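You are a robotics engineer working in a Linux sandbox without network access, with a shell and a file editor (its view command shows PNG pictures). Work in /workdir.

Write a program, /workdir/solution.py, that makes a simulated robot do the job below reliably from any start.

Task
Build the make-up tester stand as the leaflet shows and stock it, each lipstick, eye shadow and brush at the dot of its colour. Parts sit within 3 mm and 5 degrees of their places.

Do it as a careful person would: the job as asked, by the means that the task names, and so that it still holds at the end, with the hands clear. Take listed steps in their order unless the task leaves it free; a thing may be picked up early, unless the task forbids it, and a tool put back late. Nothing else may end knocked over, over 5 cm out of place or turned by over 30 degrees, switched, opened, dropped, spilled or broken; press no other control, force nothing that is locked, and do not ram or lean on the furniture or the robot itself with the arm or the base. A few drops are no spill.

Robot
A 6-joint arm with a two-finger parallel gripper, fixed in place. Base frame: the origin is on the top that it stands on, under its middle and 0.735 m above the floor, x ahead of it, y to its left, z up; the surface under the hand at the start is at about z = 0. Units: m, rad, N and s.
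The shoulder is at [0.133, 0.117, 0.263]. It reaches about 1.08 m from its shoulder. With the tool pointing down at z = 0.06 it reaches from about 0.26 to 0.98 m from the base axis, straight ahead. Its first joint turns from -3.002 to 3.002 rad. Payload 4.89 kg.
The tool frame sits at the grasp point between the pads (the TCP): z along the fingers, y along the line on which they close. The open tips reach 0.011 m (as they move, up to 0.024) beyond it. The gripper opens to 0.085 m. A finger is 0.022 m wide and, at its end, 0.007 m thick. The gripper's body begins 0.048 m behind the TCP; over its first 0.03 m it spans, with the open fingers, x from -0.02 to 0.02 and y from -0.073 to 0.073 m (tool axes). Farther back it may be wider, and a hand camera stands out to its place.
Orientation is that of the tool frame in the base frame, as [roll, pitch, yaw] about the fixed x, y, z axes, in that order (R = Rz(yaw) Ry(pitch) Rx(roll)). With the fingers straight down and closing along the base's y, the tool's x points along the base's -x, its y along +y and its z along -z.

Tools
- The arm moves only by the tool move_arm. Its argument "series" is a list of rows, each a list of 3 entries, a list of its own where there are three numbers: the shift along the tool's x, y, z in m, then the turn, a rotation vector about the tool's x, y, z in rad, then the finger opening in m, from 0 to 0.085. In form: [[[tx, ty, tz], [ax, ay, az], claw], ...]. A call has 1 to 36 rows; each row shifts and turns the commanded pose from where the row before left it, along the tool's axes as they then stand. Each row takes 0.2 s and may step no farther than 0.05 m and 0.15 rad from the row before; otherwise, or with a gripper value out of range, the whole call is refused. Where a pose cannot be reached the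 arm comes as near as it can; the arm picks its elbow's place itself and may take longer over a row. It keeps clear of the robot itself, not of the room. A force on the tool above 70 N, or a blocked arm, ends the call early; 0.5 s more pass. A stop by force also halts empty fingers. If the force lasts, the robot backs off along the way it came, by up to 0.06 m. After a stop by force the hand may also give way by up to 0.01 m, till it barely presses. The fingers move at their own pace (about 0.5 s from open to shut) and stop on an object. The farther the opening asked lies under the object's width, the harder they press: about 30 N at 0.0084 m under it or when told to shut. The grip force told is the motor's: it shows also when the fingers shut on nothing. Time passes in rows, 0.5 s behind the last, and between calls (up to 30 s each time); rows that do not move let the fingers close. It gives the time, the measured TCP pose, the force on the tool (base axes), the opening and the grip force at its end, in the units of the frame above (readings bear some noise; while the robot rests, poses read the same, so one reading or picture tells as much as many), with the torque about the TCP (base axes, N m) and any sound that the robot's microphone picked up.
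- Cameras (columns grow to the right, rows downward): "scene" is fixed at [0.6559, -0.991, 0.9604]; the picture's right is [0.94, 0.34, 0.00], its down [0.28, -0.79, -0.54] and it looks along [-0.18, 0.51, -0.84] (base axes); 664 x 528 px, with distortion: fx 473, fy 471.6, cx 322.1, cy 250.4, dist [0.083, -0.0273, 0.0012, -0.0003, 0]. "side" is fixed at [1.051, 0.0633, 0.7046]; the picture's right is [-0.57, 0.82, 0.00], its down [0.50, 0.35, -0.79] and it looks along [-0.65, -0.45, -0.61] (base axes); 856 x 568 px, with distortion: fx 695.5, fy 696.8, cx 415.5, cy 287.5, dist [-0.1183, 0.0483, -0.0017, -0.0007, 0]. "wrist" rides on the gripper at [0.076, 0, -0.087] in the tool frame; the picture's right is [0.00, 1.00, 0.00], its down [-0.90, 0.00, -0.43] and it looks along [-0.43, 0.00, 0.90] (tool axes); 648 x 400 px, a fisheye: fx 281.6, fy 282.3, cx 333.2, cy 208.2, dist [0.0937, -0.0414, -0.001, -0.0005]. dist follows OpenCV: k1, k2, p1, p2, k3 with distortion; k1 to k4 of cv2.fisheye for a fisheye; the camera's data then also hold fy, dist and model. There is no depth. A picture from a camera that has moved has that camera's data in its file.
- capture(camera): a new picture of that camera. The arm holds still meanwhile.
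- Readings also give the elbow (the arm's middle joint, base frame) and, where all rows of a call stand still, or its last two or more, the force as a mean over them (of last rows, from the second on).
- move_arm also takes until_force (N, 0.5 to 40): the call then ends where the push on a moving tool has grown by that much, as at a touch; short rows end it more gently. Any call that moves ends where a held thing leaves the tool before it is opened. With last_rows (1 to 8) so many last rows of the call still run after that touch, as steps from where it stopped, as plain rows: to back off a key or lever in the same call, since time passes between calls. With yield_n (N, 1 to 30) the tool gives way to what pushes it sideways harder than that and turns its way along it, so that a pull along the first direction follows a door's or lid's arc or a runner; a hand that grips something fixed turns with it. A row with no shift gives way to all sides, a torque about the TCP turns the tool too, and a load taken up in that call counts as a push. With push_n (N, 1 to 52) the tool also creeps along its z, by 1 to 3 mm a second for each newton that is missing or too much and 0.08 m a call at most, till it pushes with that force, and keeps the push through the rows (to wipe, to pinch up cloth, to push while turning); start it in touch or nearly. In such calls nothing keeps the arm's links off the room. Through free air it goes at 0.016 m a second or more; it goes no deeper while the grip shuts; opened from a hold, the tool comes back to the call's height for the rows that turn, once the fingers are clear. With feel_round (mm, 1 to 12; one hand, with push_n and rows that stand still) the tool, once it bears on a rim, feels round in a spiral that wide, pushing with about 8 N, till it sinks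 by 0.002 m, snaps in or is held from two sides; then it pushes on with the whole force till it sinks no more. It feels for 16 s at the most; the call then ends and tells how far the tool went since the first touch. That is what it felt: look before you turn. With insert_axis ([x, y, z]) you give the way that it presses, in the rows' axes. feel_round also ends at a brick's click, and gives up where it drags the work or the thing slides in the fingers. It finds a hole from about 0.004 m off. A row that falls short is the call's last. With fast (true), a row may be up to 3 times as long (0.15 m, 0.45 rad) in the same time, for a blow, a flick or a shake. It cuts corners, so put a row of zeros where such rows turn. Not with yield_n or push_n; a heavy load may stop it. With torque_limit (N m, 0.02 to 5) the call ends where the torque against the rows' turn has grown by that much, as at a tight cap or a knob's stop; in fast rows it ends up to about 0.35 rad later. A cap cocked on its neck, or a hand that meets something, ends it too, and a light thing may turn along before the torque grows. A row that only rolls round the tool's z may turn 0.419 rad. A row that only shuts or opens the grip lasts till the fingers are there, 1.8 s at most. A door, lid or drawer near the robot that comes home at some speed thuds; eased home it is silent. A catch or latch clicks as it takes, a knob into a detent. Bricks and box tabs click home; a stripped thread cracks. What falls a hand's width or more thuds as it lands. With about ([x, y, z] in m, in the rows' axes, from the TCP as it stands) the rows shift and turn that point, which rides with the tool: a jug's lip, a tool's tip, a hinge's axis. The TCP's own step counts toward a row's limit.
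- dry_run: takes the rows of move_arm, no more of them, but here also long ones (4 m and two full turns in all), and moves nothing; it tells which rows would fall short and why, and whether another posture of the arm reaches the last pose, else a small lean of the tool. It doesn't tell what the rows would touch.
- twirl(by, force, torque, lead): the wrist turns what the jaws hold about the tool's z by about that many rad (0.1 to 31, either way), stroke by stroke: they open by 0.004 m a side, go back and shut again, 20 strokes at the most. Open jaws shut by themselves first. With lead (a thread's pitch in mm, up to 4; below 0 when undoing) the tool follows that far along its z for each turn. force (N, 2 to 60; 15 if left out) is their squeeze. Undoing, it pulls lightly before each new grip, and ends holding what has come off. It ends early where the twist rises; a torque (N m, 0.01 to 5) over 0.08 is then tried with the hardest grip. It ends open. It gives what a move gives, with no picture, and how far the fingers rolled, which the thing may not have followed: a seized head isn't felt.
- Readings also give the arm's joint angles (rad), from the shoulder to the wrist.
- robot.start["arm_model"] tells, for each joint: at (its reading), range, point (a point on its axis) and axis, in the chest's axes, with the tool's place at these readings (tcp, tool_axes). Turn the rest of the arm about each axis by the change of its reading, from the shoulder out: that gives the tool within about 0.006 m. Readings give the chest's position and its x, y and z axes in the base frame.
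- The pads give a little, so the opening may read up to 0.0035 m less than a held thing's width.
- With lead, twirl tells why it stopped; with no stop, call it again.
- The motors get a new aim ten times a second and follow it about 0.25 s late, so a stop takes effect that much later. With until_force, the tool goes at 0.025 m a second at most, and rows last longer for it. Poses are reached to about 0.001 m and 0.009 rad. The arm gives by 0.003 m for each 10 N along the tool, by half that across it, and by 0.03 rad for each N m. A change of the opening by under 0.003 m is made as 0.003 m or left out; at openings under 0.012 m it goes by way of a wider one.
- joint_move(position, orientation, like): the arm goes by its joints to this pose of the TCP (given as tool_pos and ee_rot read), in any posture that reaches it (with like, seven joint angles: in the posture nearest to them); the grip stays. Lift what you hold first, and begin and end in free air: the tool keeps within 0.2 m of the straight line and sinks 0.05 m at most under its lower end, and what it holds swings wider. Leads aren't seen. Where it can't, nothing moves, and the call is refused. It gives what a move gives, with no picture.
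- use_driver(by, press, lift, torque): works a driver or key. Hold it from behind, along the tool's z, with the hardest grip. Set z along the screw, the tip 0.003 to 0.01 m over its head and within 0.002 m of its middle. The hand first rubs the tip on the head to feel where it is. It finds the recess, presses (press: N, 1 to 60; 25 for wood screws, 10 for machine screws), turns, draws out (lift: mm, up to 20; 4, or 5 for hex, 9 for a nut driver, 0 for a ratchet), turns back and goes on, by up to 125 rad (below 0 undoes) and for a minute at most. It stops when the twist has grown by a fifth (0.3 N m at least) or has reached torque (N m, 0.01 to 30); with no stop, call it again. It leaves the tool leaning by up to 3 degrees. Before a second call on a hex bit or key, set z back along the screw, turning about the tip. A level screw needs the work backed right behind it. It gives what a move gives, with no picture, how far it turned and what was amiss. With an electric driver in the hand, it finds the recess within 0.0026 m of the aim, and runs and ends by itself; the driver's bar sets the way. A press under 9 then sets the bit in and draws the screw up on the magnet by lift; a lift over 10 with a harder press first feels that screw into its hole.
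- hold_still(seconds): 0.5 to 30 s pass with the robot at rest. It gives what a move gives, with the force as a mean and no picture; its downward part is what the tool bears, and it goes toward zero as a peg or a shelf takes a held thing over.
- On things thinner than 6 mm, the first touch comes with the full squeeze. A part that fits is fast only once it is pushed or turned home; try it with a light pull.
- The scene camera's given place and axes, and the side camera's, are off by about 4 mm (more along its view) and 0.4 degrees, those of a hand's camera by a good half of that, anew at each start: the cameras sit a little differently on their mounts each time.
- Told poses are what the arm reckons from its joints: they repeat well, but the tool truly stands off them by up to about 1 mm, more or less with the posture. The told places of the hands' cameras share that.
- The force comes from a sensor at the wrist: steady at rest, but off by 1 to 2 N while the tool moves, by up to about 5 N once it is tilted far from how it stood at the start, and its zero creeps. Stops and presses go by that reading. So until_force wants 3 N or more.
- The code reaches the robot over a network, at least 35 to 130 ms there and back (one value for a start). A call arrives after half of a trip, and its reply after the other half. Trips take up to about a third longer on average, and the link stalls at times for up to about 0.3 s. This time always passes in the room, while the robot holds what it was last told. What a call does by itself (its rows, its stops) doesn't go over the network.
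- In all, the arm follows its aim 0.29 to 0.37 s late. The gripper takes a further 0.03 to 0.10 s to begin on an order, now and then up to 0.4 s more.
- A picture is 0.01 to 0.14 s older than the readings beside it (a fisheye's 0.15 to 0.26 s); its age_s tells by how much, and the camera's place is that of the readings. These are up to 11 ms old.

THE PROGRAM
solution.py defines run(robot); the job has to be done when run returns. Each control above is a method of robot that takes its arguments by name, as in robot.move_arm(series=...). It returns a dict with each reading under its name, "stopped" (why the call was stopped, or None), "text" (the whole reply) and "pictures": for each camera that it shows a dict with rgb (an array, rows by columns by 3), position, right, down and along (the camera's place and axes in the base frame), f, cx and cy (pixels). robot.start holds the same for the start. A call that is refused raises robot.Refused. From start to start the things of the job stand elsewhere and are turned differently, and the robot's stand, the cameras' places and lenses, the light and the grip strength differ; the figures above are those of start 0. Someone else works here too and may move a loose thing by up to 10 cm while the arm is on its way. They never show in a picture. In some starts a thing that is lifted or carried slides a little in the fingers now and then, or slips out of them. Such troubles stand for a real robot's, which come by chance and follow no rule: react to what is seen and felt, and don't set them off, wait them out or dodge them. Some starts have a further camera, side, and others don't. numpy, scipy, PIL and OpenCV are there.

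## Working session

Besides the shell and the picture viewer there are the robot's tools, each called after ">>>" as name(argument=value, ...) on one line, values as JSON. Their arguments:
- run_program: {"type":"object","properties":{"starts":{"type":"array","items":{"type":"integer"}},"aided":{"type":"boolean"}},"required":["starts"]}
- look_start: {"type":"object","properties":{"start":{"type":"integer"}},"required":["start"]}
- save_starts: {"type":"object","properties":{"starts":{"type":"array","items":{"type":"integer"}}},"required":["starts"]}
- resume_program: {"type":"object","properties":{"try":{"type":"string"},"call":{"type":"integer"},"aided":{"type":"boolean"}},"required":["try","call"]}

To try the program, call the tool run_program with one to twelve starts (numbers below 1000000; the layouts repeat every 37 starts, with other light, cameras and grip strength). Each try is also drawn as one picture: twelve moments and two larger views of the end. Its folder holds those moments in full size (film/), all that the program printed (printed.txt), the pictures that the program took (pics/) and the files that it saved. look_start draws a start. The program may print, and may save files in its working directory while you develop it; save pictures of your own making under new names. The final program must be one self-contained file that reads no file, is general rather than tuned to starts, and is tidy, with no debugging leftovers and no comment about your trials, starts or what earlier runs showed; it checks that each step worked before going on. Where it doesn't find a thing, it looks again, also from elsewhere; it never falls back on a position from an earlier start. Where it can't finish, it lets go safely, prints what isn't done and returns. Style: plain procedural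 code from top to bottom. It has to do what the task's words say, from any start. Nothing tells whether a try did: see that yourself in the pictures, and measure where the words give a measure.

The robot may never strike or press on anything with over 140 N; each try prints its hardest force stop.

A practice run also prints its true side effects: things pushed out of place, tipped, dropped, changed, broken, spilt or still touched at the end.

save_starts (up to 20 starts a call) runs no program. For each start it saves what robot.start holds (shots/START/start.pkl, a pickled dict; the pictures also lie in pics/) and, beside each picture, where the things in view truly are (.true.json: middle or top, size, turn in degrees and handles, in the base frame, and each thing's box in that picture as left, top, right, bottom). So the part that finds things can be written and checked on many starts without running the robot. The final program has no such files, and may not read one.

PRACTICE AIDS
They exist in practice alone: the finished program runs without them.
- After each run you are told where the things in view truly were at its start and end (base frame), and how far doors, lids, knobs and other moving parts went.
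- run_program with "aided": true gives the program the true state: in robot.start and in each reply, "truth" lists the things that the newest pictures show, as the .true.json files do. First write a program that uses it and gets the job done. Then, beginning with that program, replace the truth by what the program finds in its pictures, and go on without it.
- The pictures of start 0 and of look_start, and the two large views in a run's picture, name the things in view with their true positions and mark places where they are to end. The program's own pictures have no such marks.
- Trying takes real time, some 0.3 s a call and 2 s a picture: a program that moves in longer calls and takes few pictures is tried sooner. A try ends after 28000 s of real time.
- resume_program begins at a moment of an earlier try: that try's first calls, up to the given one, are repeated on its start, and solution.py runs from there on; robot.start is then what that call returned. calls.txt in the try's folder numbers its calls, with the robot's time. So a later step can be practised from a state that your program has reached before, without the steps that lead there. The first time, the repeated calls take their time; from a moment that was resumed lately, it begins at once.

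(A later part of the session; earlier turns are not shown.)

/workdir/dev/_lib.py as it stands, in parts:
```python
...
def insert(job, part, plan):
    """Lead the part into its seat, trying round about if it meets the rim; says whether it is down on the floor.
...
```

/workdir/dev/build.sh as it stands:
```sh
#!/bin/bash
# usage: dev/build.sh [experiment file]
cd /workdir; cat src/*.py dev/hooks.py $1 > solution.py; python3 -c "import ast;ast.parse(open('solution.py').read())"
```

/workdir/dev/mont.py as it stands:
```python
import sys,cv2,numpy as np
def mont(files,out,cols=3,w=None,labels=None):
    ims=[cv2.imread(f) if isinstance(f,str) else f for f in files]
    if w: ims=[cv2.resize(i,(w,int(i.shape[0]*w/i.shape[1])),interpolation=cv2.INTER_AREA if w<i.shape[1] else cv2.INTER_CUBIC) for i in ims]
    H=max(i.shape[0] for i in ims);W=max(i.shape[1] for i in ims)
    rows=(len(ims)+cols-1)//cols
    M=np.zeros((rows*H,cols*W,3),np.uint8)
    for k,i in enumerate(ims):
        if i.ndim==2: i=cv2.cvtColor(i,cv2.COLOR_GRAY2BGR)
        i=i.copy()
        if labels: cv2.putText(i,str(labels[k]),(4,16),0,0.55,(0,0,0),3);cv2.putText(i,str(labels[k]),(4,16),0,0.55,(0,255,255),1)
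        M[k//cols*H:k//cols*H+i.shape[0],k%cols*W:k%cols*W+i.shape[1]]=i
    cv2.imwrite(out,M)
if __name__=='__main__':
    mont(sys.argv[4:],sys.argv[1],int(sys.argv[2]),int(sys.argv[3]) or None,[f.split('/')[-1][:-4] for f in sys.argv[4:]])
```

View /workdir/v/a.png

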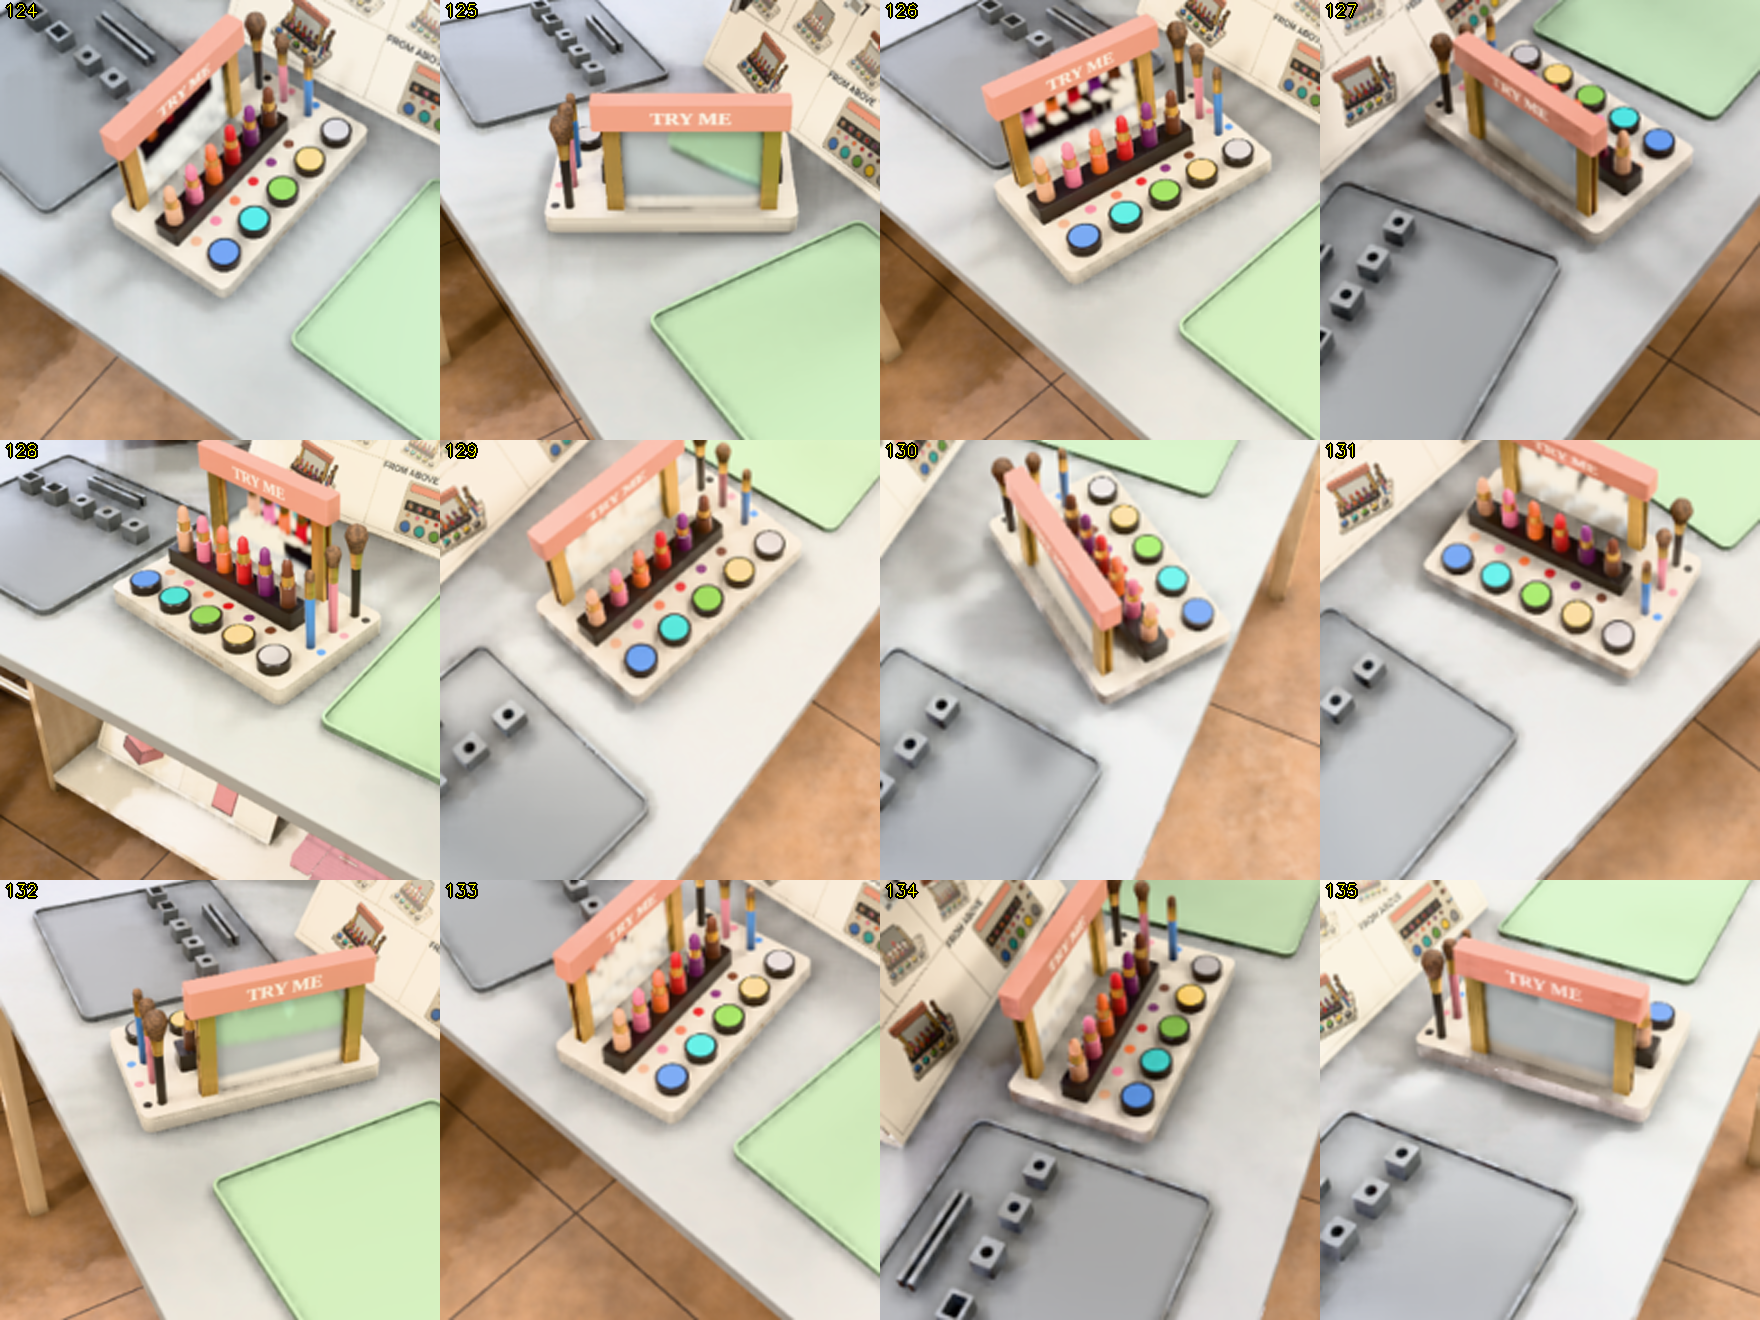

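View /workdir/v/b.png

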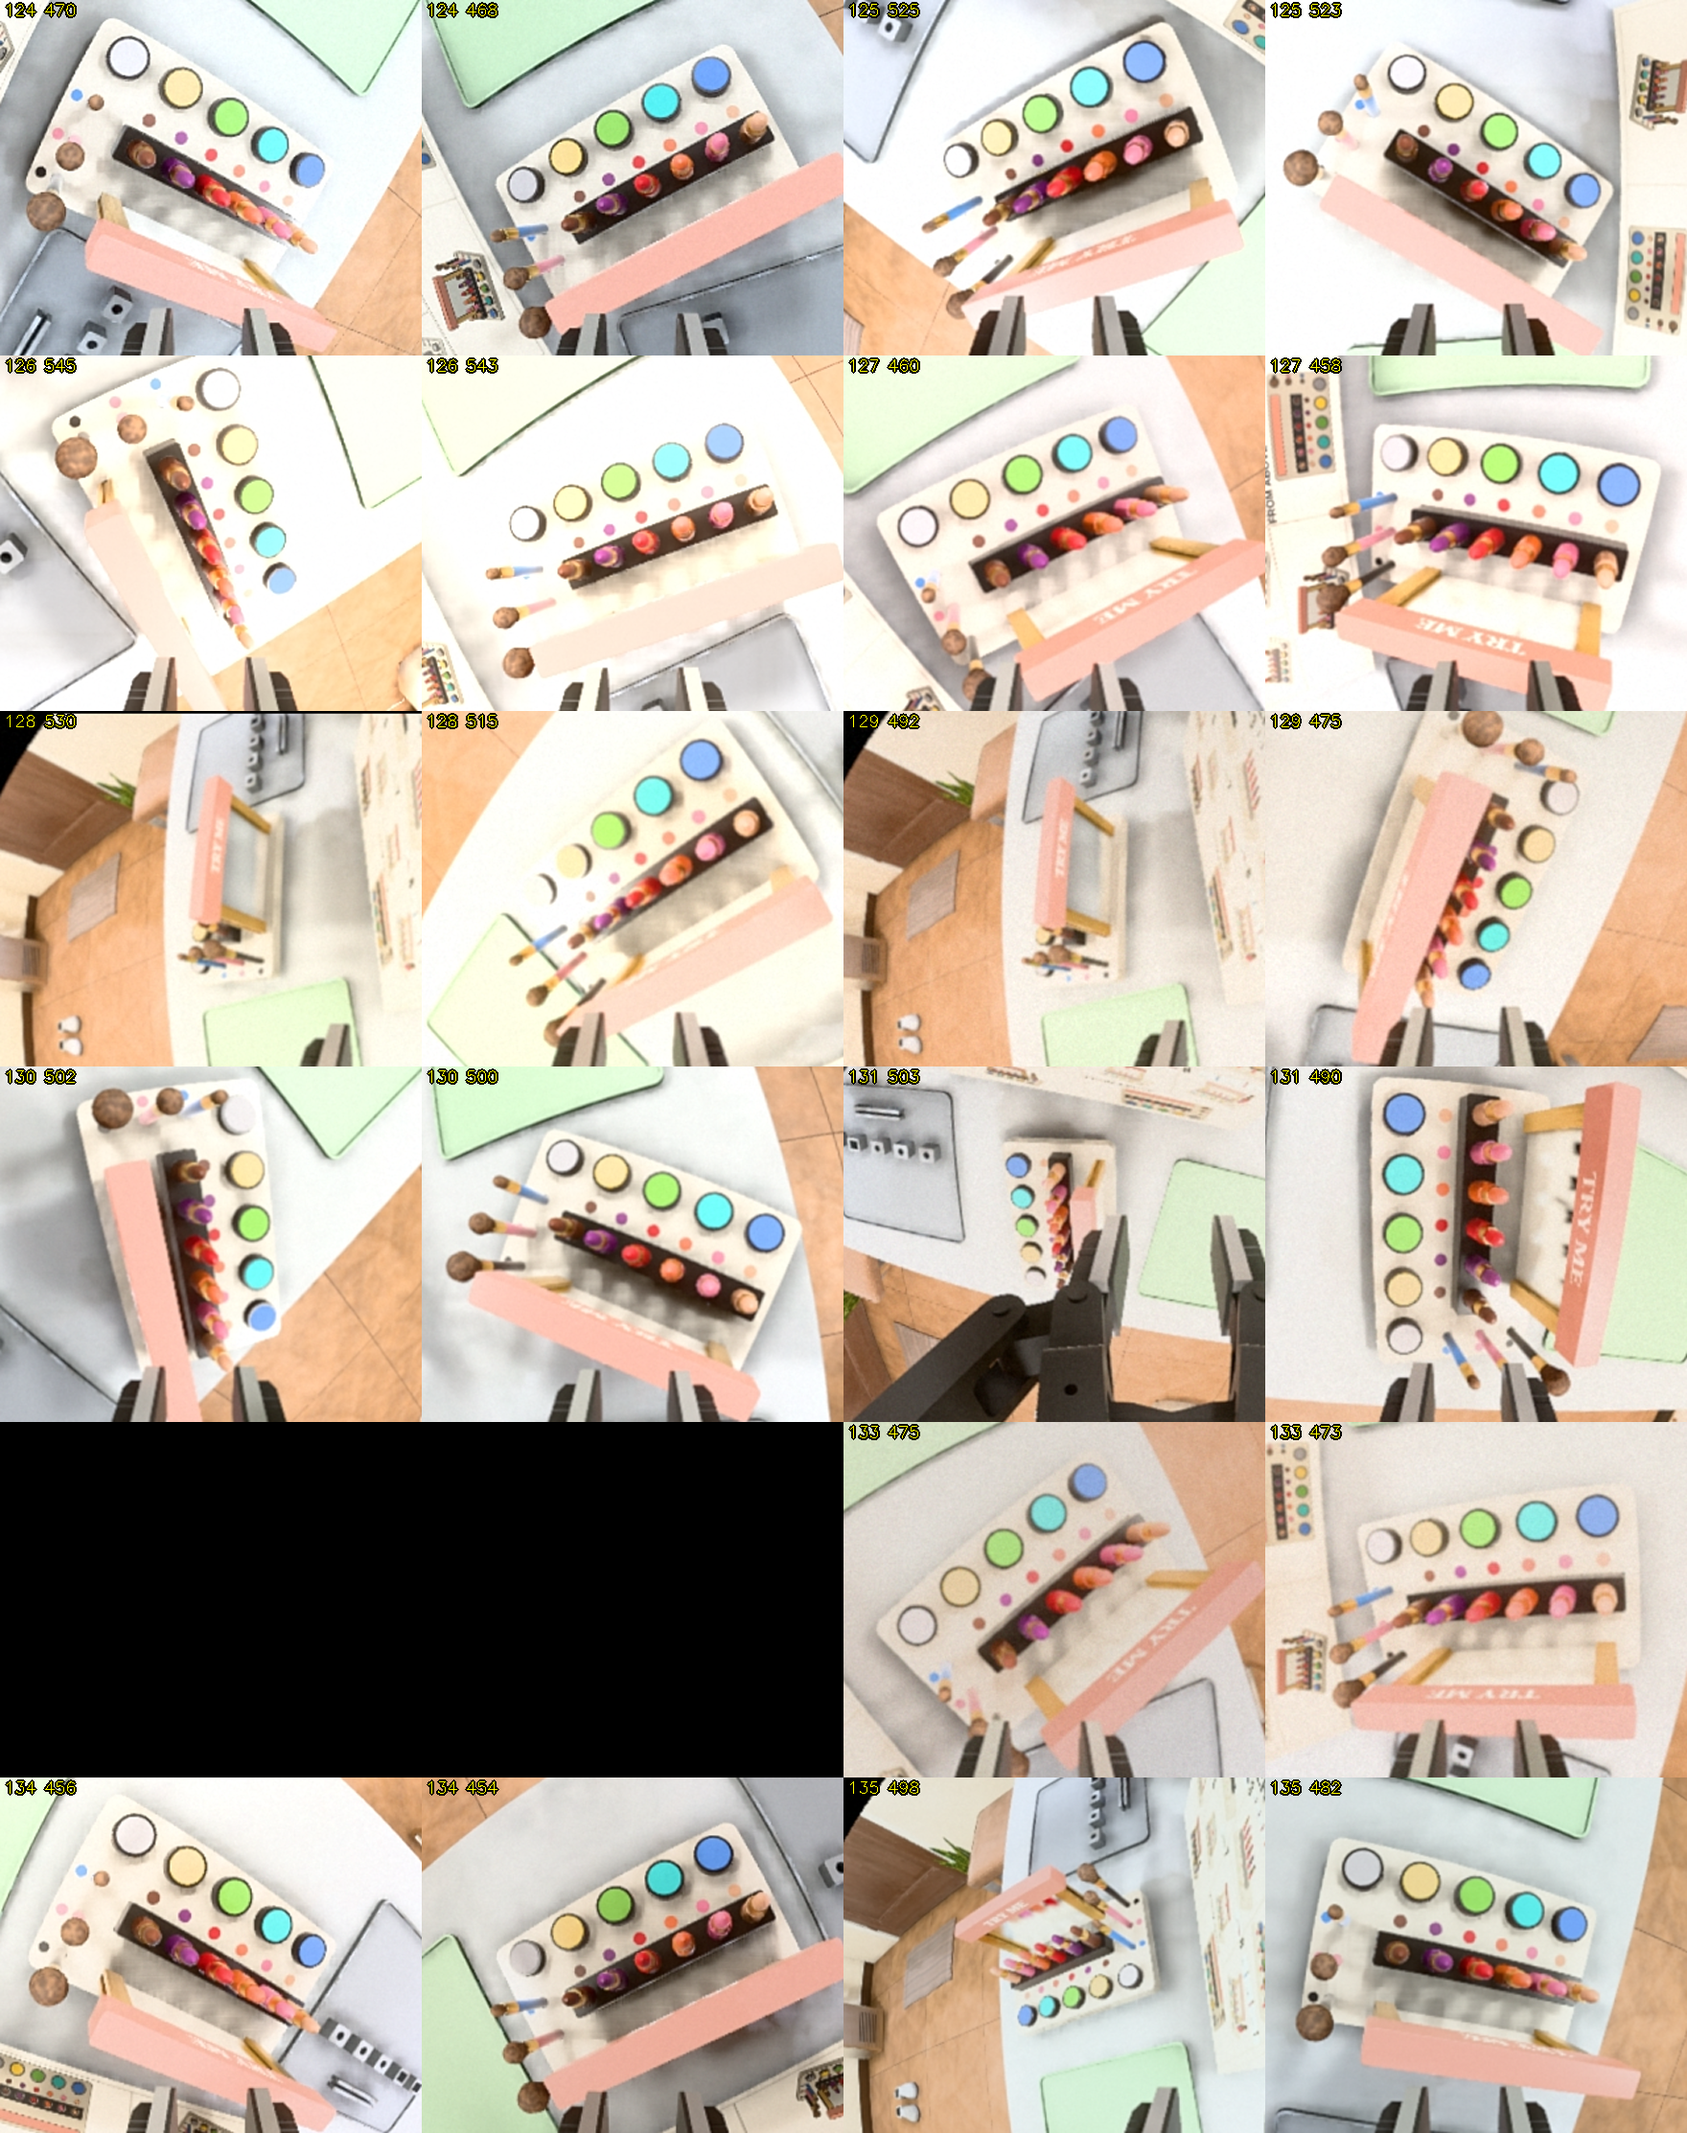

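```bash
cd /workdir; awk '$2>215 && $2<275' runs/037_start530/calls.txt; grep -n -B3 -A8 DROP runs/037_start530/notes.txt | cut -c1-170; grep -n -B22 -A14 "DROP" src/*.py | cut -c1-150 | head -150
```

```text
93 217.4 s move_arm
94 217.4 s capture
95 218.8 s move_arm
96 222.3 s move_arm
97 223.5 s move_arm
98 225.2 s move_arm
99 227.0 s move_arm
100 228.9 s move_arm
101 230.1 s move_arm
102 230.2 s capture
103 230.3 s capture
104 234.8 s move_arm
105 234.9 s capture
106 238.2 s move_arm
107 238.2 s capture
108 241.3 s move_arm
109 241.3 s capture
110 250.2 s move_arm
111 250.2 s capture
112 254.8 s move_arm
113 254.9 s capture
114 256.2 s move_arm
115 258.1 s move_arm
116 259.4 s move_arm
117 261.0 s move_arm
118 262.8 s move_arm
119 270.8 s move_arm
120 273.6 s move_arm
121 273.7 s capture
191- 225.2 grip None [-0.194, 0.7675, 0.3148] 0.0176 29.5 [0.0, 0.7, -0.6]
192- 227.0 lifted 0.0176 -0.9
193- 228.9 STOPPED stopped in row 7: the held thing left the tool; the commanded pose is now the measured one
194: 228.9 DROP orange lipstick [0.3808, -0.1432, 0.131]
195- 230.1 visit [0.3814, -0.138, 0.0]
196- 241.3 confirm red lipstick [0.0499, -0.2587, -0.2826] 0.5019 0.7958 0.6921
197- 241.3 confirm purple lipstick [0.5623, 0.8068, 1.1042] 0.5084 0.6944 0.6944
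198- 241.3 confirm brown lipstick [0.0252, 0.0633, -0.0757] 0.7112 0.7259 0.6138
199- 241.3 confirm blue eye shadow [-0.0698, -0.0701, 0.1441] 0.9168 0.8026 0.8026
200- 241.3 confirm teal eye shadow [0.1599, 0.195, 0.2197] 0.7164 0.7684 0.7684
201- 241.3 confirm green eye shadow [0.3644, -0.0957, -0.6003] 0.8503 0.7263 0.7263
202- 241.3 confirm yellow eye shadow [0.2815, 0.1931, 0.8398] 0.806 0.8329 0.8031
src/j_work.py-262-        slide = left - depth if deep or not holds(job) else feel_slide(job, seat, depth)
src/j_work.py-263-        hold = shifted(hold, -slide * job.hand[2, :3]) if slide > 0.003 else hold
src/j_work.py-264-        view = snapshot(job)
src/j_work.py-265-        measure_hold(job, view, hold, np.inf if attempt else 0.03)
src/j_work.py-266-        seat = seat_of(job, part) @ plan.spin if measure_hosts(job, [view], part) else aim(job, part, plan, hold)
src/j_work.py-267-    return False
src/j_work.py-268-
src/j_work.py-269-
src/j_work.py-270-def let_go(job, opening):
src/j_work.py-271-    """Open the fingers a little and draw them back from the part."""
src/j_work.py-272-    part = job.load
src/j_work.py-273-    settle(job, part, job.hand @ job.hold)
src/j_work.py-274-    away = stand_off(part, part.pose, job.hand)
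src/j_work.py-275-    move(job, gap=opening, rest=4)
src/j_work.py-276-    job.load = None
src/j_work.py-277-    move(job, [backed(job.hand, away)], step=0.012)
src/j_work.py-278-
src/j_work.py-279-
src/j_work.py-280-def note_drop(job):
src/j_work.py-281-    """The part has left the fingers: it is to be looked for under the hand."""
src/j_work.py-282-    part, job.load = job.load, None
src/j_work.py-283-    part.last, part.pose, part.lost = job.hand @ job.hold, None, True
src/j_work.py:284:    note("DROP", part.name, part.last[:3, 3])
src/j_work.py-285-    move(job, [shifted(job.hand, Z * 0.02)])
src/j_work.py-286-
src/j_work.py-287-
src/j_work.py-288-def set_down(job, place, opening):
src/j_work.py-289-    """Set the part in the hand down at a place, or else where it is."""
src/j_work.py-290-    depth = GRIPS[job.load.kind][3] * MM - 0.01
src/j_work.py-291-    if not carry_over(job, place, depth):
src/j_work.py-292-        place = shifted(job.hand @ job.hold, -Z * lowest(job, job.hand))
src/j_work.py-293-    if holds(job):
src/j_work.py-294-        lead_in(job, place, depth)
src/j_work.py-295-        let_go(job, opening)
src/j_work.py-296-    else:
src/j_work.py-297-        note_drop(job)
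src/j_work.py-298-
```

```bash
cd /workdir; for r in runs/038_* runs/037_*; do echo $r $(ls $r/pics | grep png | grep scene | cut -c1-3 | tr '\n' ' '); done; cat runs/038_start126/pics/545_wrist.json; cat dev/exp4.py
```

```text
runs/038_start124 000 001 003 039
runs/038_start125 000 001 003 021 395 421
runs/038_start126 000 001 003 038 075 102
runs/038_start127 000 001 003 021
runs/038_start128 000 001 003 037
runs/038_start129 000 001 003 037
runs/038_start130 000 001 003 038
runs/038_start131 000 001 003 036 214
runs/038_start132 000 001 003 037 369 509 515 521
runs/038_start133 000 001 003 021 039
runs/038_start134 000 001 003 021
runs/038_start135 000 001 003 040
runs/037_start121 000 001 003 038 093 367
runs/037_start369 000 001 003 036 070 298
runs/037_start528 000 001 003 036
runs/037_start530 000 001 003 023 125
runs/037_start544 000 001 003 023 291 418
runs/037_start554 000 001 003 036 506
runs/037_start560 000 001 003 038
runs/037_start569 000 001 003 021
runs/037_start572 000 001 003 037
runs/037_start573 000 001 003 037 241
runs/037_start585 000 001 003 036 416
runs/037_start586 000 001 003 021
{"position": [0.4269, -0.2588, 0.3509], "right": [0.8439, -0.468, 0.2621], "down": [-0.5303, -0.6539, 0.5397], "along": [-0.0812, -0.5944, -0.8001], "f": 281.6, "cx": 333.2, "cy": 208.2, "fy": 282.3, "dist": [0.0937, -0.0414, -0.001, -0.0005], "model": "fisheye", "age_s": 0.247}
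_run = run
def run(robot):
    try: _run(robot)
    finally: save()
```

```bash
cd /workdir; python3 - <<'E'
import sys,glob,cv2
sys.path.insert(0,'dev')
from mont import mont
f=[];l=[]
for s,n in [(125,395),(125,421),(126,75),(126,102),(131,214),(132,369),(133,39)]:
    r=f'runs/038_start{s}/pics/'
    P=sorted(glob.glob(r+'*_wrist.png')); num=[int(p.split('/')[-1][:3]) for p in P]
    b=[p for p,k in zip(P,num) if k<n][-2:]; a=[p for p,k in zip(P,num) if k>n][:2]
    for p in b+[r+f'{n:03d}_scene.png']+a[-1:]:
        I=cv2.imread(p)
        if 'scene' in p: I=cv2.resize(I,(int(400*I.shape[1]/I.shape[0]),400)); I=cv2.copyMakeBorder(I,0,0,0,648-I.shape[1],0)
        f.append(I);l.append(f'{s} '+p.split('/')[-1][:-4])
mont(f,'v/a.png',4,480,l)
E
grep -n "def visit" -A40 src/*.py | cut -c1-160; grep -n "visit(" src/*.py | cut -c1-170
```

```text
(no output)
```

View /workdir/v/a.png

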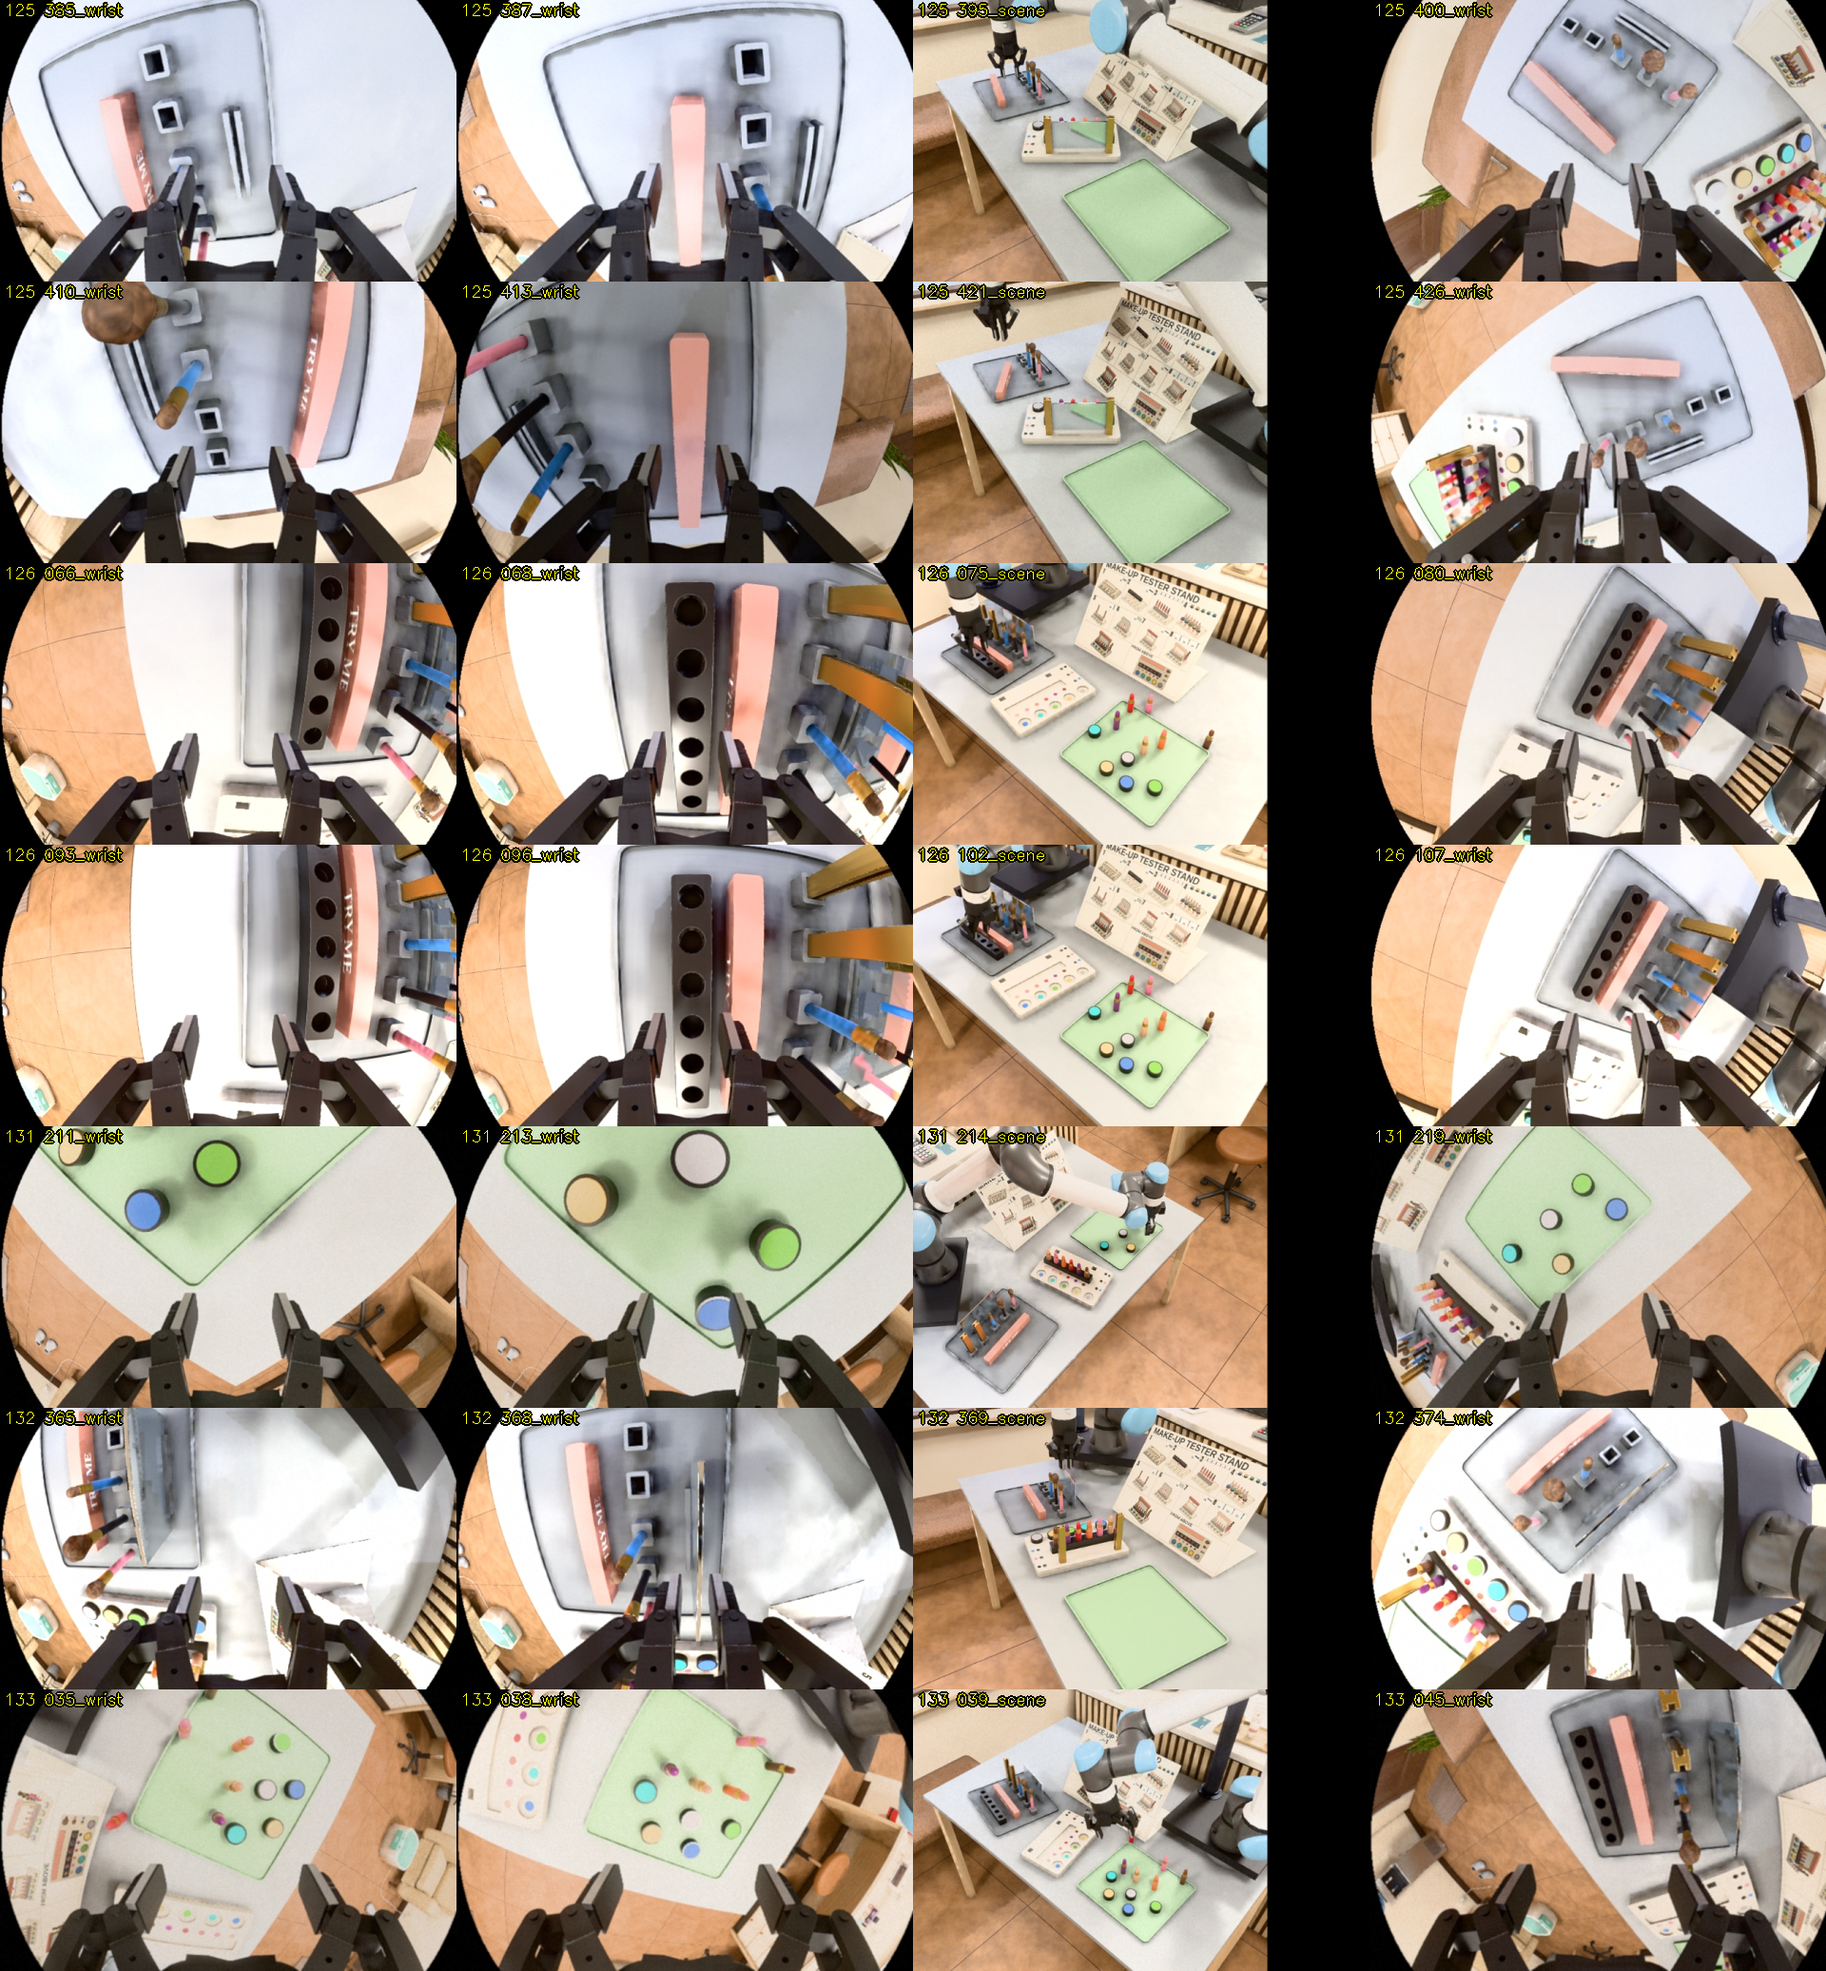

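```bash
cd /workdir; cp solution.py /tmp/solution_038.py; cp -r src /tmp/src_038; dev/build.sh dev/exp4.py; cat src/j_work.py
```

```text
# ------------------------------------------------------------------ taking a part

def seat_of(job, part):
    """Where a part belongs, given how the things that are to hold it stand."""
    pose = job.base.pose @ part.seat
    if part.kind == "lipstick":
        holes = carried(job.riser.pose, np.outer(RISER_HOLES, X * MM))
        pose[:2, 3] = holes[length(holes - pose[:3, 3]).argmin(), :2]
    if part.kind in ("mirror", "header"):
        left, right = (carried(post.pose, Z * 0.13) for post in job.posts)
        pose = upright(*(left + right)[:2] / 2, pose[2, 3], np.arctan2(right[1] - left[1], right[0] - left[0]))
    return pose


def depth_of(part):
    return GRIPS[part.kind][4] * MM


def side_view(job, pose, point):
    """A picture of a point with the hand turned as at a pose, but from another side than from there; or None."""
    ahead = length(point - carried(pose, job.camera[:3, 3]))
    places = [pose @ pose_of((x * (ahead + back), y * (ahead + back), -back)) for back in (0.03, 0.06, 0.09, 0.13)
              for x, y in ((-0.3, 0.4), (-0.3, -0.4), (0, 0.5), (0, -0.5), (-0.5, 0))]
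    free = room(places, job.gap, obstacles(job), load_blocks(job))
    for place in [place for place, gap in zip(places, free) if gap > 0.012 and within_easy_reach(place)][:4]:
        if travel(job, place):
            return snapshot(job)
    return view_from_above(job, point, 0.26)


def plan_detour(job, part):
    """A plan to set a part down where one has been taken from, so that it can go from there to its seat; or None.

    It is turned on the table; a bar that lies on its side is stood on its end.
    """
    pose, world, plans = part.pose, obstacles(job, [part])[1:], []
    rest = part.rests[2] if part.kind in BARS and not is_upright(pose) else pose
    rest = shifted(rest, -middle_of(part, rest) * (1, 1, 0) - Z * bottom_of(placed(rest, part.shape.blocks)))
    yaws = np.arange(0, 6.28, np.pi / 6 if part.period or not is_upright(pose) else 7)
    targets = np.reshape([upright(*place[:2], 0.004, yaw) @ rest for place in job.vacated for yaw in yaws], (-1, 4, 4))
    free = clearance(placed(targets, part.shape.blocks), world, 0.06)
    usable = [(cost, tool, width) for cost, tool, width in grips(part) if access_to_take(job, part, tool, width)]
    for target in targets[np.argsort(-free, kind="stable")][:min(48, (free > 0.02).sum())] if usable else ():
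        plan = plan_carry(job, part, target, 0, usable)
        part.pose = target
        onward = plan and plan_carry(job, part, seat_of(job, part), depth_of(part))
        part.pose = pose
        if onward:
            plans.append((plan.cost + onward.cost, plan))
            if plans[-1][0] - usable[0][0] < 1.5 + 0.5 * len(plans):
                break
    return min(plans, key=lambda pair: pair[0])[1] if plans else None


def choose_plan(job, part):
    """The plan to carry a part to its seat, or else to a better place to take it from; or None."""
    plan = plan_carry(job, part, seat_of(job, part), depth_of(part))
    if plan is not None:
        plan.direct = True
    elif part.kind not in HOLDERS or not is_upright(part.pose):
        plan = plan_detour(job, part)
        note("detour", plan is not None)
    return plan


def come_near(job, part):
    """Bring the open hand to just before a part and measure the part from there. Returns the plan, or None."""
    views = []
    for _ in range(5):
        plan, expected = choose_plan(job, part), middle_of(part)
        if plan is None:
            note("no plan")
            part.pose = None
            return None
        start = backed(part.pose @ plan.tool, stand_off(part, np.eye(4), plan.tool))
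        job.gap = plan.opening if views else max(plan.opening, 0.05)
        if views and not travel(job, start):
            note("no way")
            part.failed_grips.append(plan.grip)
            return None
        views = views[:1] + [snapshot(job) if views else side_view(job, start, expected)]
        is_seen = views[-1] is not None and confirm(job, views[-1:], part)
        is_moved = is_seen and length(middle_of(part) - expected) > 0.009
        if not is_seen or len(views) > 1 and not is_moved and not confirm(job, views, part):
            part.pose = None
            return None
        check_neighbours(job, views[-1:], part)
        views = [] if is_moved else views
        if len(views) > 1 and length(middle_of(part) - expected) < 0.004:
            note("plan", part.name, plan.cost, np.degrees(angle_between(plan.tool[:3, 2], -Z)), plan.tool[:3, 3] * 1000, plan.opening, "at", part.pose[:3, 3] * 1000, part.pose[:2, 2])
            return plan
    return None


def hold_after_closing(job, part, plan):
    """How a part sits in the fingers once they have turned it flat to the pads and centred it."""
    hold = inverse(job.hand) @ part.pose
    normal = hold[:3, :3] @ (np.round(plan.tool[:3, 1]) if part.period else plan.tool[:3, 1])
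    hold = pose_of(axes=turn(np.cross(normal, Y))) @ hold
    return shifted(hold, -Y * carried(hold, part.shape.blocks[0, :3])[1])


def take(job, part, plan):
    """Close in on a part, grip it and lift it clear; says whether it is in the hand."""
    grip, start = part.pose @ plan.tool, job.hand
    move(job, [backed(grip, stand_off(part, np.eye(4), plan.tool))])
    unloaded = job.reading["wrist_force"][2]
    stop = move(job, [backed(grip, 0.004)], until_force=5) or move(job, [grip], until_force=5)
    if not stop:
        move(job, gap=plan.width - SQUEEZE, rest=4)
    note("grip", stop, (inverse(grip) @ job.hand)[:3, 3] * 1000, job.reading["finger_gap"], job.reading["grasp_force"], job.reading["wrist_force"])
    if not stop and holds(job) and -0.0045 < job.reading["finger_gap"] - plan.width < 0.0025:
        job.load, job.hold, grip = part, hold_after_closing(job, part, plan), job.hand
        way_out = (grip @ job.hold)[:3, 2] if is_upright(part.pose) else Z
        move(job, [shifted(grip, way_out * GRIPS[part.kind][3] * MM)], step=0.008, rest=3)
        note("lifted", job.reading["finger_gap"], job.reading["wrist_force"][2] - unloaded)
        if holds(job) and unloaded - job.reading["wrist_force"][2] < 3.2:
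            job.vacated += [middle_of(part)] * (part.kind not in HOLDERS)
            return True
        if holds(job):
            move(job, [grip], until_force=10)
        else:
            start = shifted(job.hand, Z * 0.01)
        job.load = None
    move(job, gap=max(plan.opening, job.reading["finger_gap"] + 0.006 * holds(job)), rest=3)
    move(job, [start], step=0.015)
    part.pose, part.lost = None, True
    part.failed_grips.append(plan.grip)
    return False


# ------------------------------------------------------------------ setting a part in its place

# Where to try again, in millimetres: along the pads, where the hold is least certain, and across them.
SEARCH = [(0, 0)] * 3 + [(2, 0), (-2, 0), (0, 1.5), (0, -1.5), (4, 0), (-4, 0), *product((2.5, -2.5), (2, -2))]


def level_axes(hand):
    """Along the pads on the level, across them, and up."""
    return np.array([unit(np.cross(hand[:3, 1], Z)), hand[:3, 1], Z]).T


def measure_hold(job, view, hold, doubt):
    """Measure how the part sits in the fingers, near the expected hold.

    It is taken to have turned between the pads if that fits better by more than the doubt.
    """
    part, axes = job.load, level_axes(job.hand)
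    job.hold, view.load = hold, NOTHING
    if part.kind != "mirror":
        kept, turned = (fit_shape([view], part.shape, job.hand @ hold, [0.001, 0.001, 1e-4, 0.004, swing, 0.004],
                                  reaches, axes=axes, pivot=inverse(hold)[:3, 3])
                        for swing, reaches in ((0.004, (6, 4, 3, 2, 2)), (0.08, (24, 16, 10, 6, 4, 3, 2, 2))))
        note("hold", *[np.r_[(f.pose - job.hand @ hold)[:3, 3] @ axes * 1000, np.degrees(turn_of(f.pose[:3, :3] @ (job.hand @ hold)[:3, :3].T) @ axes), f.share, f.support].round(2) for f in (kept, turned)])
        job.hold = inverse(job.hand) @ (turned if turned.share > kept.share + doubt else kept).pose
    view.load = placed(job.hand, load_blocks(job))


def measure_hosts(job, views, part):
    """Measure the base and whatever else is to hold a part; says whether the base is where it was."""
    hosts = [job.base] + {"lipstick": [job.riser], "mirror": job.posts, "header": job.posts}.get(part.kind, [])
    for host in hosts:
        lean, shift = (0.02, 0.0005) if host.kind == "post" else (1e-4, 0.003)
        freedom = [shift, shift, 1e-4, lean, lean, 0.015]
        fit = fit_shape(views, host.shape, host.pose, freedom, (8, 5, 3, 2, 2), screens_for(job, host))
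        note("host", host.name, (fit.pose - host.pose)[:3, 3] * 1000, np.degrees(turn_of(fit.pose[:3, :3] @ host.pose[:3, :3].T)), fit.share, fit.support)
        if fit.share > 0.35:
            settle(job, host, fit.pose)
        elif host is job.base and (fit.share > 0 or part.kind != "lipstick"):
            return False
    return True


def find_base(job):
    """Find the base again, together with what is built on it."""
    stand, place = make_stand(job.base, [part for part in job.parts if part.done]), job.base.pose[:3, 3]
    for distance in (0.36, 0.45):
        if stand.pose is None:
            find_things(job, views_of(job, place, distance), [stand], place, 0.25)
    if stand.pose is None:
        find_from_afar(job, stand)
    settle(job, job.base, stand.pose)


def held_over(job, seat, height):
    """The hand's pose at which the part in it is this high over a seat."""
    return shifted(seat, Z * height) @ inverse(job.hold)


def height_over(job, seat):
    return (job.hand @ job.hold)[2, 3] - seat[2, 3]


def carry_over(job, seat, height):
    """Carry the part to over a place, if there is room high enough for it to have slid down in the fingers."""
    goals = (held_over(job, seat, height + spare) for spare in (0.032, 0.022, 0.012))
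    return any(within_easy_reach(goal) and travel(job, goal) for goal in goals)


def aim(job, part, plan, hold):
    """Carry the part over its seat and measure both from there; returns the seat, or None."""
    for _ in range(3):
        seat, views = seat_of(job, part) @ plan.spin, []
        for side in (-1, 1) if part.kind in ("mirror", "header") else ():
            if travel(job, held_over(job, seat, depth_of(part) + 0.014) @ pose_of((-0.09, side * 0.045, -0.05))):
                views.append(snapshot(job))
        if not carry_over(job, seat, depth_of(part)):
            return None
        view = snapshot(job)
        measure_hold(job, view, hold, 0.09)
        if measure_hosts(job, views + [view], part):
            return seat_of(job, part) @ plan.spin
        find_base(job)
    return None


def lower(job, seat, force, least=-0.008):
    """Lower the part towards a seat until it bears; returns how far it is still above the seat."""
    move(job, [held_over(job, seat, least)], until_force=force)
    note("touch", force, bool(job.reading["stopped"]), (inverse(seat) @ job.hand @ job.hold)[:3, 3] * 1000, job.reading["wrist_force"], job.reading["ft_torque"])
    return height_over(job, seat)


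def lead_in(job, seat, depth):
    """Lower the part into a seat, with a firmer push once it is past the rim; returns how far it is still above it."""
    if not move(job, [held_over(job, seat, depth + 0.008)], until_force=4):
        move(job, [held_over(job, seat, depth + 0.004)], until_force=4)
    left = height_over(job, seat) if job.reading["stopped"] else lower(job, seat, 4)
    if 0.0015 < left < depth - 0.0012:
        left = lower(job, shifted(job.hand @ job.hold, -Z * left), 12)
    return left


def feel_slide(job, seat, depth):
    """Set the part on the rim beside its seat and lift it again; returns how far it has slid down in the fingers."""
    sides = [shifted(seat, job.hand[:3, 1] * (way, way, 0)) for way in (0.0055, -0.0055)]
    free = room([held_over(job, side, depth) for side in sides], job.reading["finger_gap"], obstacles(job))
    move(job, [held_over(job, sides[free.argmax()], height_over(job, seat))])
    slide = lower(job, sides[free.argmax()], 4, depth - 0.002) - depth + 0.0005
    move(job, [shifted(job.hand, Z * 0.012)], step=0.008, rest=4)
    note("slide", slide * 1000)
    return slide


def insert(job, part, plan):
    """Lead the part into its seat, trying round about if it meets the rim; says whether it is down on the floor.

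    The mirror goes in so deep that a slide in the fingers cannot be mistaken for a touch on the rim.
    """
    depth, hold, deep = depth_of(part), job.hold, part.kind == "mirror"
    seat = aim(job, part, plan, hold)
    for attempt, (along, across) in enumerate(SEARCH):
        if seat is None or not holds(job):
            return False
        left = lead_in(job, shifted(seat, level_axes(job.hand) @ (along, across, 0) * MM), depth)
        if not holds(job) or -0.005 < left < (0.04 if deep else min(depth - 0.0025, 0.004)):
            return holds(job)
        rise = max(0.006, np.clip(left, 0, 0.035) + depth + 0.005 - left)
        move(job, [shifted(job.hand, Z * rise)], step=0.008, rest=4)
        slide = left - depth if deep or not holds(job) else feel_slide(job, seat, depth)
        hold = shifted(hold, -slide * job.hand[2, :3]) if slide > 0.003 else hold
        view = snapshot(job)
        measure_hold(job, view, hold, np.inf if attempt else 0.03)
        seat = seat_of(job, part) @ plan.spin if measure_hosts(job, [view], part) else aim(job, part, plan, hold)
    return False


def let_go(job, opening):
    """Open the fingers a little and draw them back from the part."""
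    part = job.load
    settle(job, part, job.hand @ job.hold)
    away = stand_off(part, part.pose, job.hand)
    move(job, gap=opening, rest=4)
    job.load = None
    move(job, [backed(job.hand, away)], step=0.012)


def note_drop(job):
    """The part has left the fingers: it is to be looked for under the hand."""
    part, job.load = job.load, None
    part.last, part.pose, part.lost = job.hand @ job.hold, None, True
    note("DROP", part.name, part.last[:3, 3])
    move(job, [shifted(job.hand, Z * 0.02)])


def set_down(job, place, opening):
    """Set the part in the hand down at a place, or else where it is."""
    depth = GRIPS[job.load.kind][3] * MM - 0.01
    if not carry_over(job, place, depth):
        place = shifted(job.hand @ job.hold, -Z * lowest(job, job.hand))
    if holds(job):
        lead_in(job, place, depth)
        let_go(job, opening)
    else:
        note_drop(job)


# ------------------------------------------------------------------ checking a step

def fit_in_seat(job, views, part, pose):
    """Fit a part that is near a pose in its seat. A brush's glossy handle mirrors the base, so it is left out."""
    screens = np.vstack([screens_for(job, part)] + [placed(pose, [rod(12, (0, 76))])] * (part.kind == "brush"))
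    freedom = [0.001, 0.001, 0.002, 0.01, 0.01, 0.01 if part.period else 1e-4]
    fit = fit_shape(views, part.shape, pose, freedom, (4, 3, 2, 2), screens)
    fit.proof = colour_proof(views, part, fit.pose, screens)
    fit.score = (fit.share + 0.25 * fit.proof) * (fit.support > 0.08)
    return fit


def sits(job, views, part):
    """Whether the pictures show a part down in its seat; if so, that is noted."""
    seat = seat_of(job, part)
    fit = fit_in_seat(job, views, part, seat)
    off, tilt = middle_of(part, fit.pose) - middle_of(part, seat), apart(seat, fit.pose)[1]
    note("sits?", part.name, off * 1000, np.degrees(tilt), fit.proof, fit.share, fit.support)
    part.seen = fit.score > 0.5 and np.abs(off).max() < (0.0013 if part is job.riser else 0.0025) and tilt < 0.02
    if part.seen:
        settle(job, part, seat)
    return part.seen


def leans(job, views, part):
    """Whether the pictures show a brush leaning on the rim of its hole; if so, its pose is noted."""
    poses = [seat_of(job, part) @ pose_of(axes=turn(way * 0.07)) for way in circle(10)]
    fit = max((fit_in_seat(job, views, part, pose) for pose in poses), key=lambda fit: fit.score)
    note("leans?", part.name, fit.pose[:3, 2], fit.score)
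    if fit.score > 0.55:
        settle(job, part, fit.pose)
    return fit.score > 0.55


def check_seat(job, part, views):
    """Look whether a part that was felt to be home sits in its seat; if it clearly is elsewhere, it is not done."""
    for distance in (None, 0.22, 0.28):
        views = views_of(job, middle_of(part), distance) if distance else views
        if not measure_hosts(job, views, part):
            find_base(job)
        if sits(job, views, part):
            return True
    seat, part.done, part.lost = seat_of(job, part), False, True
    if not (part.kind == "brush" and leans(job, views, part)):
        if not confirm(job, views, part):
            part.pose = None
            look_over(job, seat[:3, 3])
        if part.pose is not None and measure(job, views_of(job, middle_of(part), 0.24), part, part.pose).share < 0.6:
            part.pose = None
    if part.pose is None or length(middle_of(part) - middle_of(part, seat)) < 0.0025 and is_upright(part.pose):
        note("unseen", part.name, part.pose is None)
        part.done = True
        settle(job, part, seat)
    return part.done


def put_in(job, part):
    """Find a part, take it, set it in its seat and look at it there; it is tried again if any of this fails."""
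    for _ in range(6):
        if part.pose is None:
            survey(job, [part])
            if part.pose is not None and part.kind in BARS and part.lost:
                find_right_side(job, part)
        if part.done or part.pose is None:
            return
        plan = come_near(job, part)
        if plan is None or not take(job, part, plan):
            continue
        if plan.direct and insert(job, part, plan):
            part.done = True
            let_go(job, plan.release)
            views = [snapshot(job), side_view(job, job.hand, middle_of(part))]
            check_seat(job, part, [view for view in views if view is not None])
        elif not holds(job):
            note_drop(job)
            seat = seat_of(job, part)
            if length((part.last - seat)[:2, 3]) < 0.015:
                part.done = sits(job, views_of(job, middle_of(part, seat), 0.24), part)
        elif plan.direct:
            part.failed_grips.append(plan.grip)
            set_down(job, part.last, plan.opening)
        else:
            set_down(job, plan.target @ plan.spin, plan.release)
```

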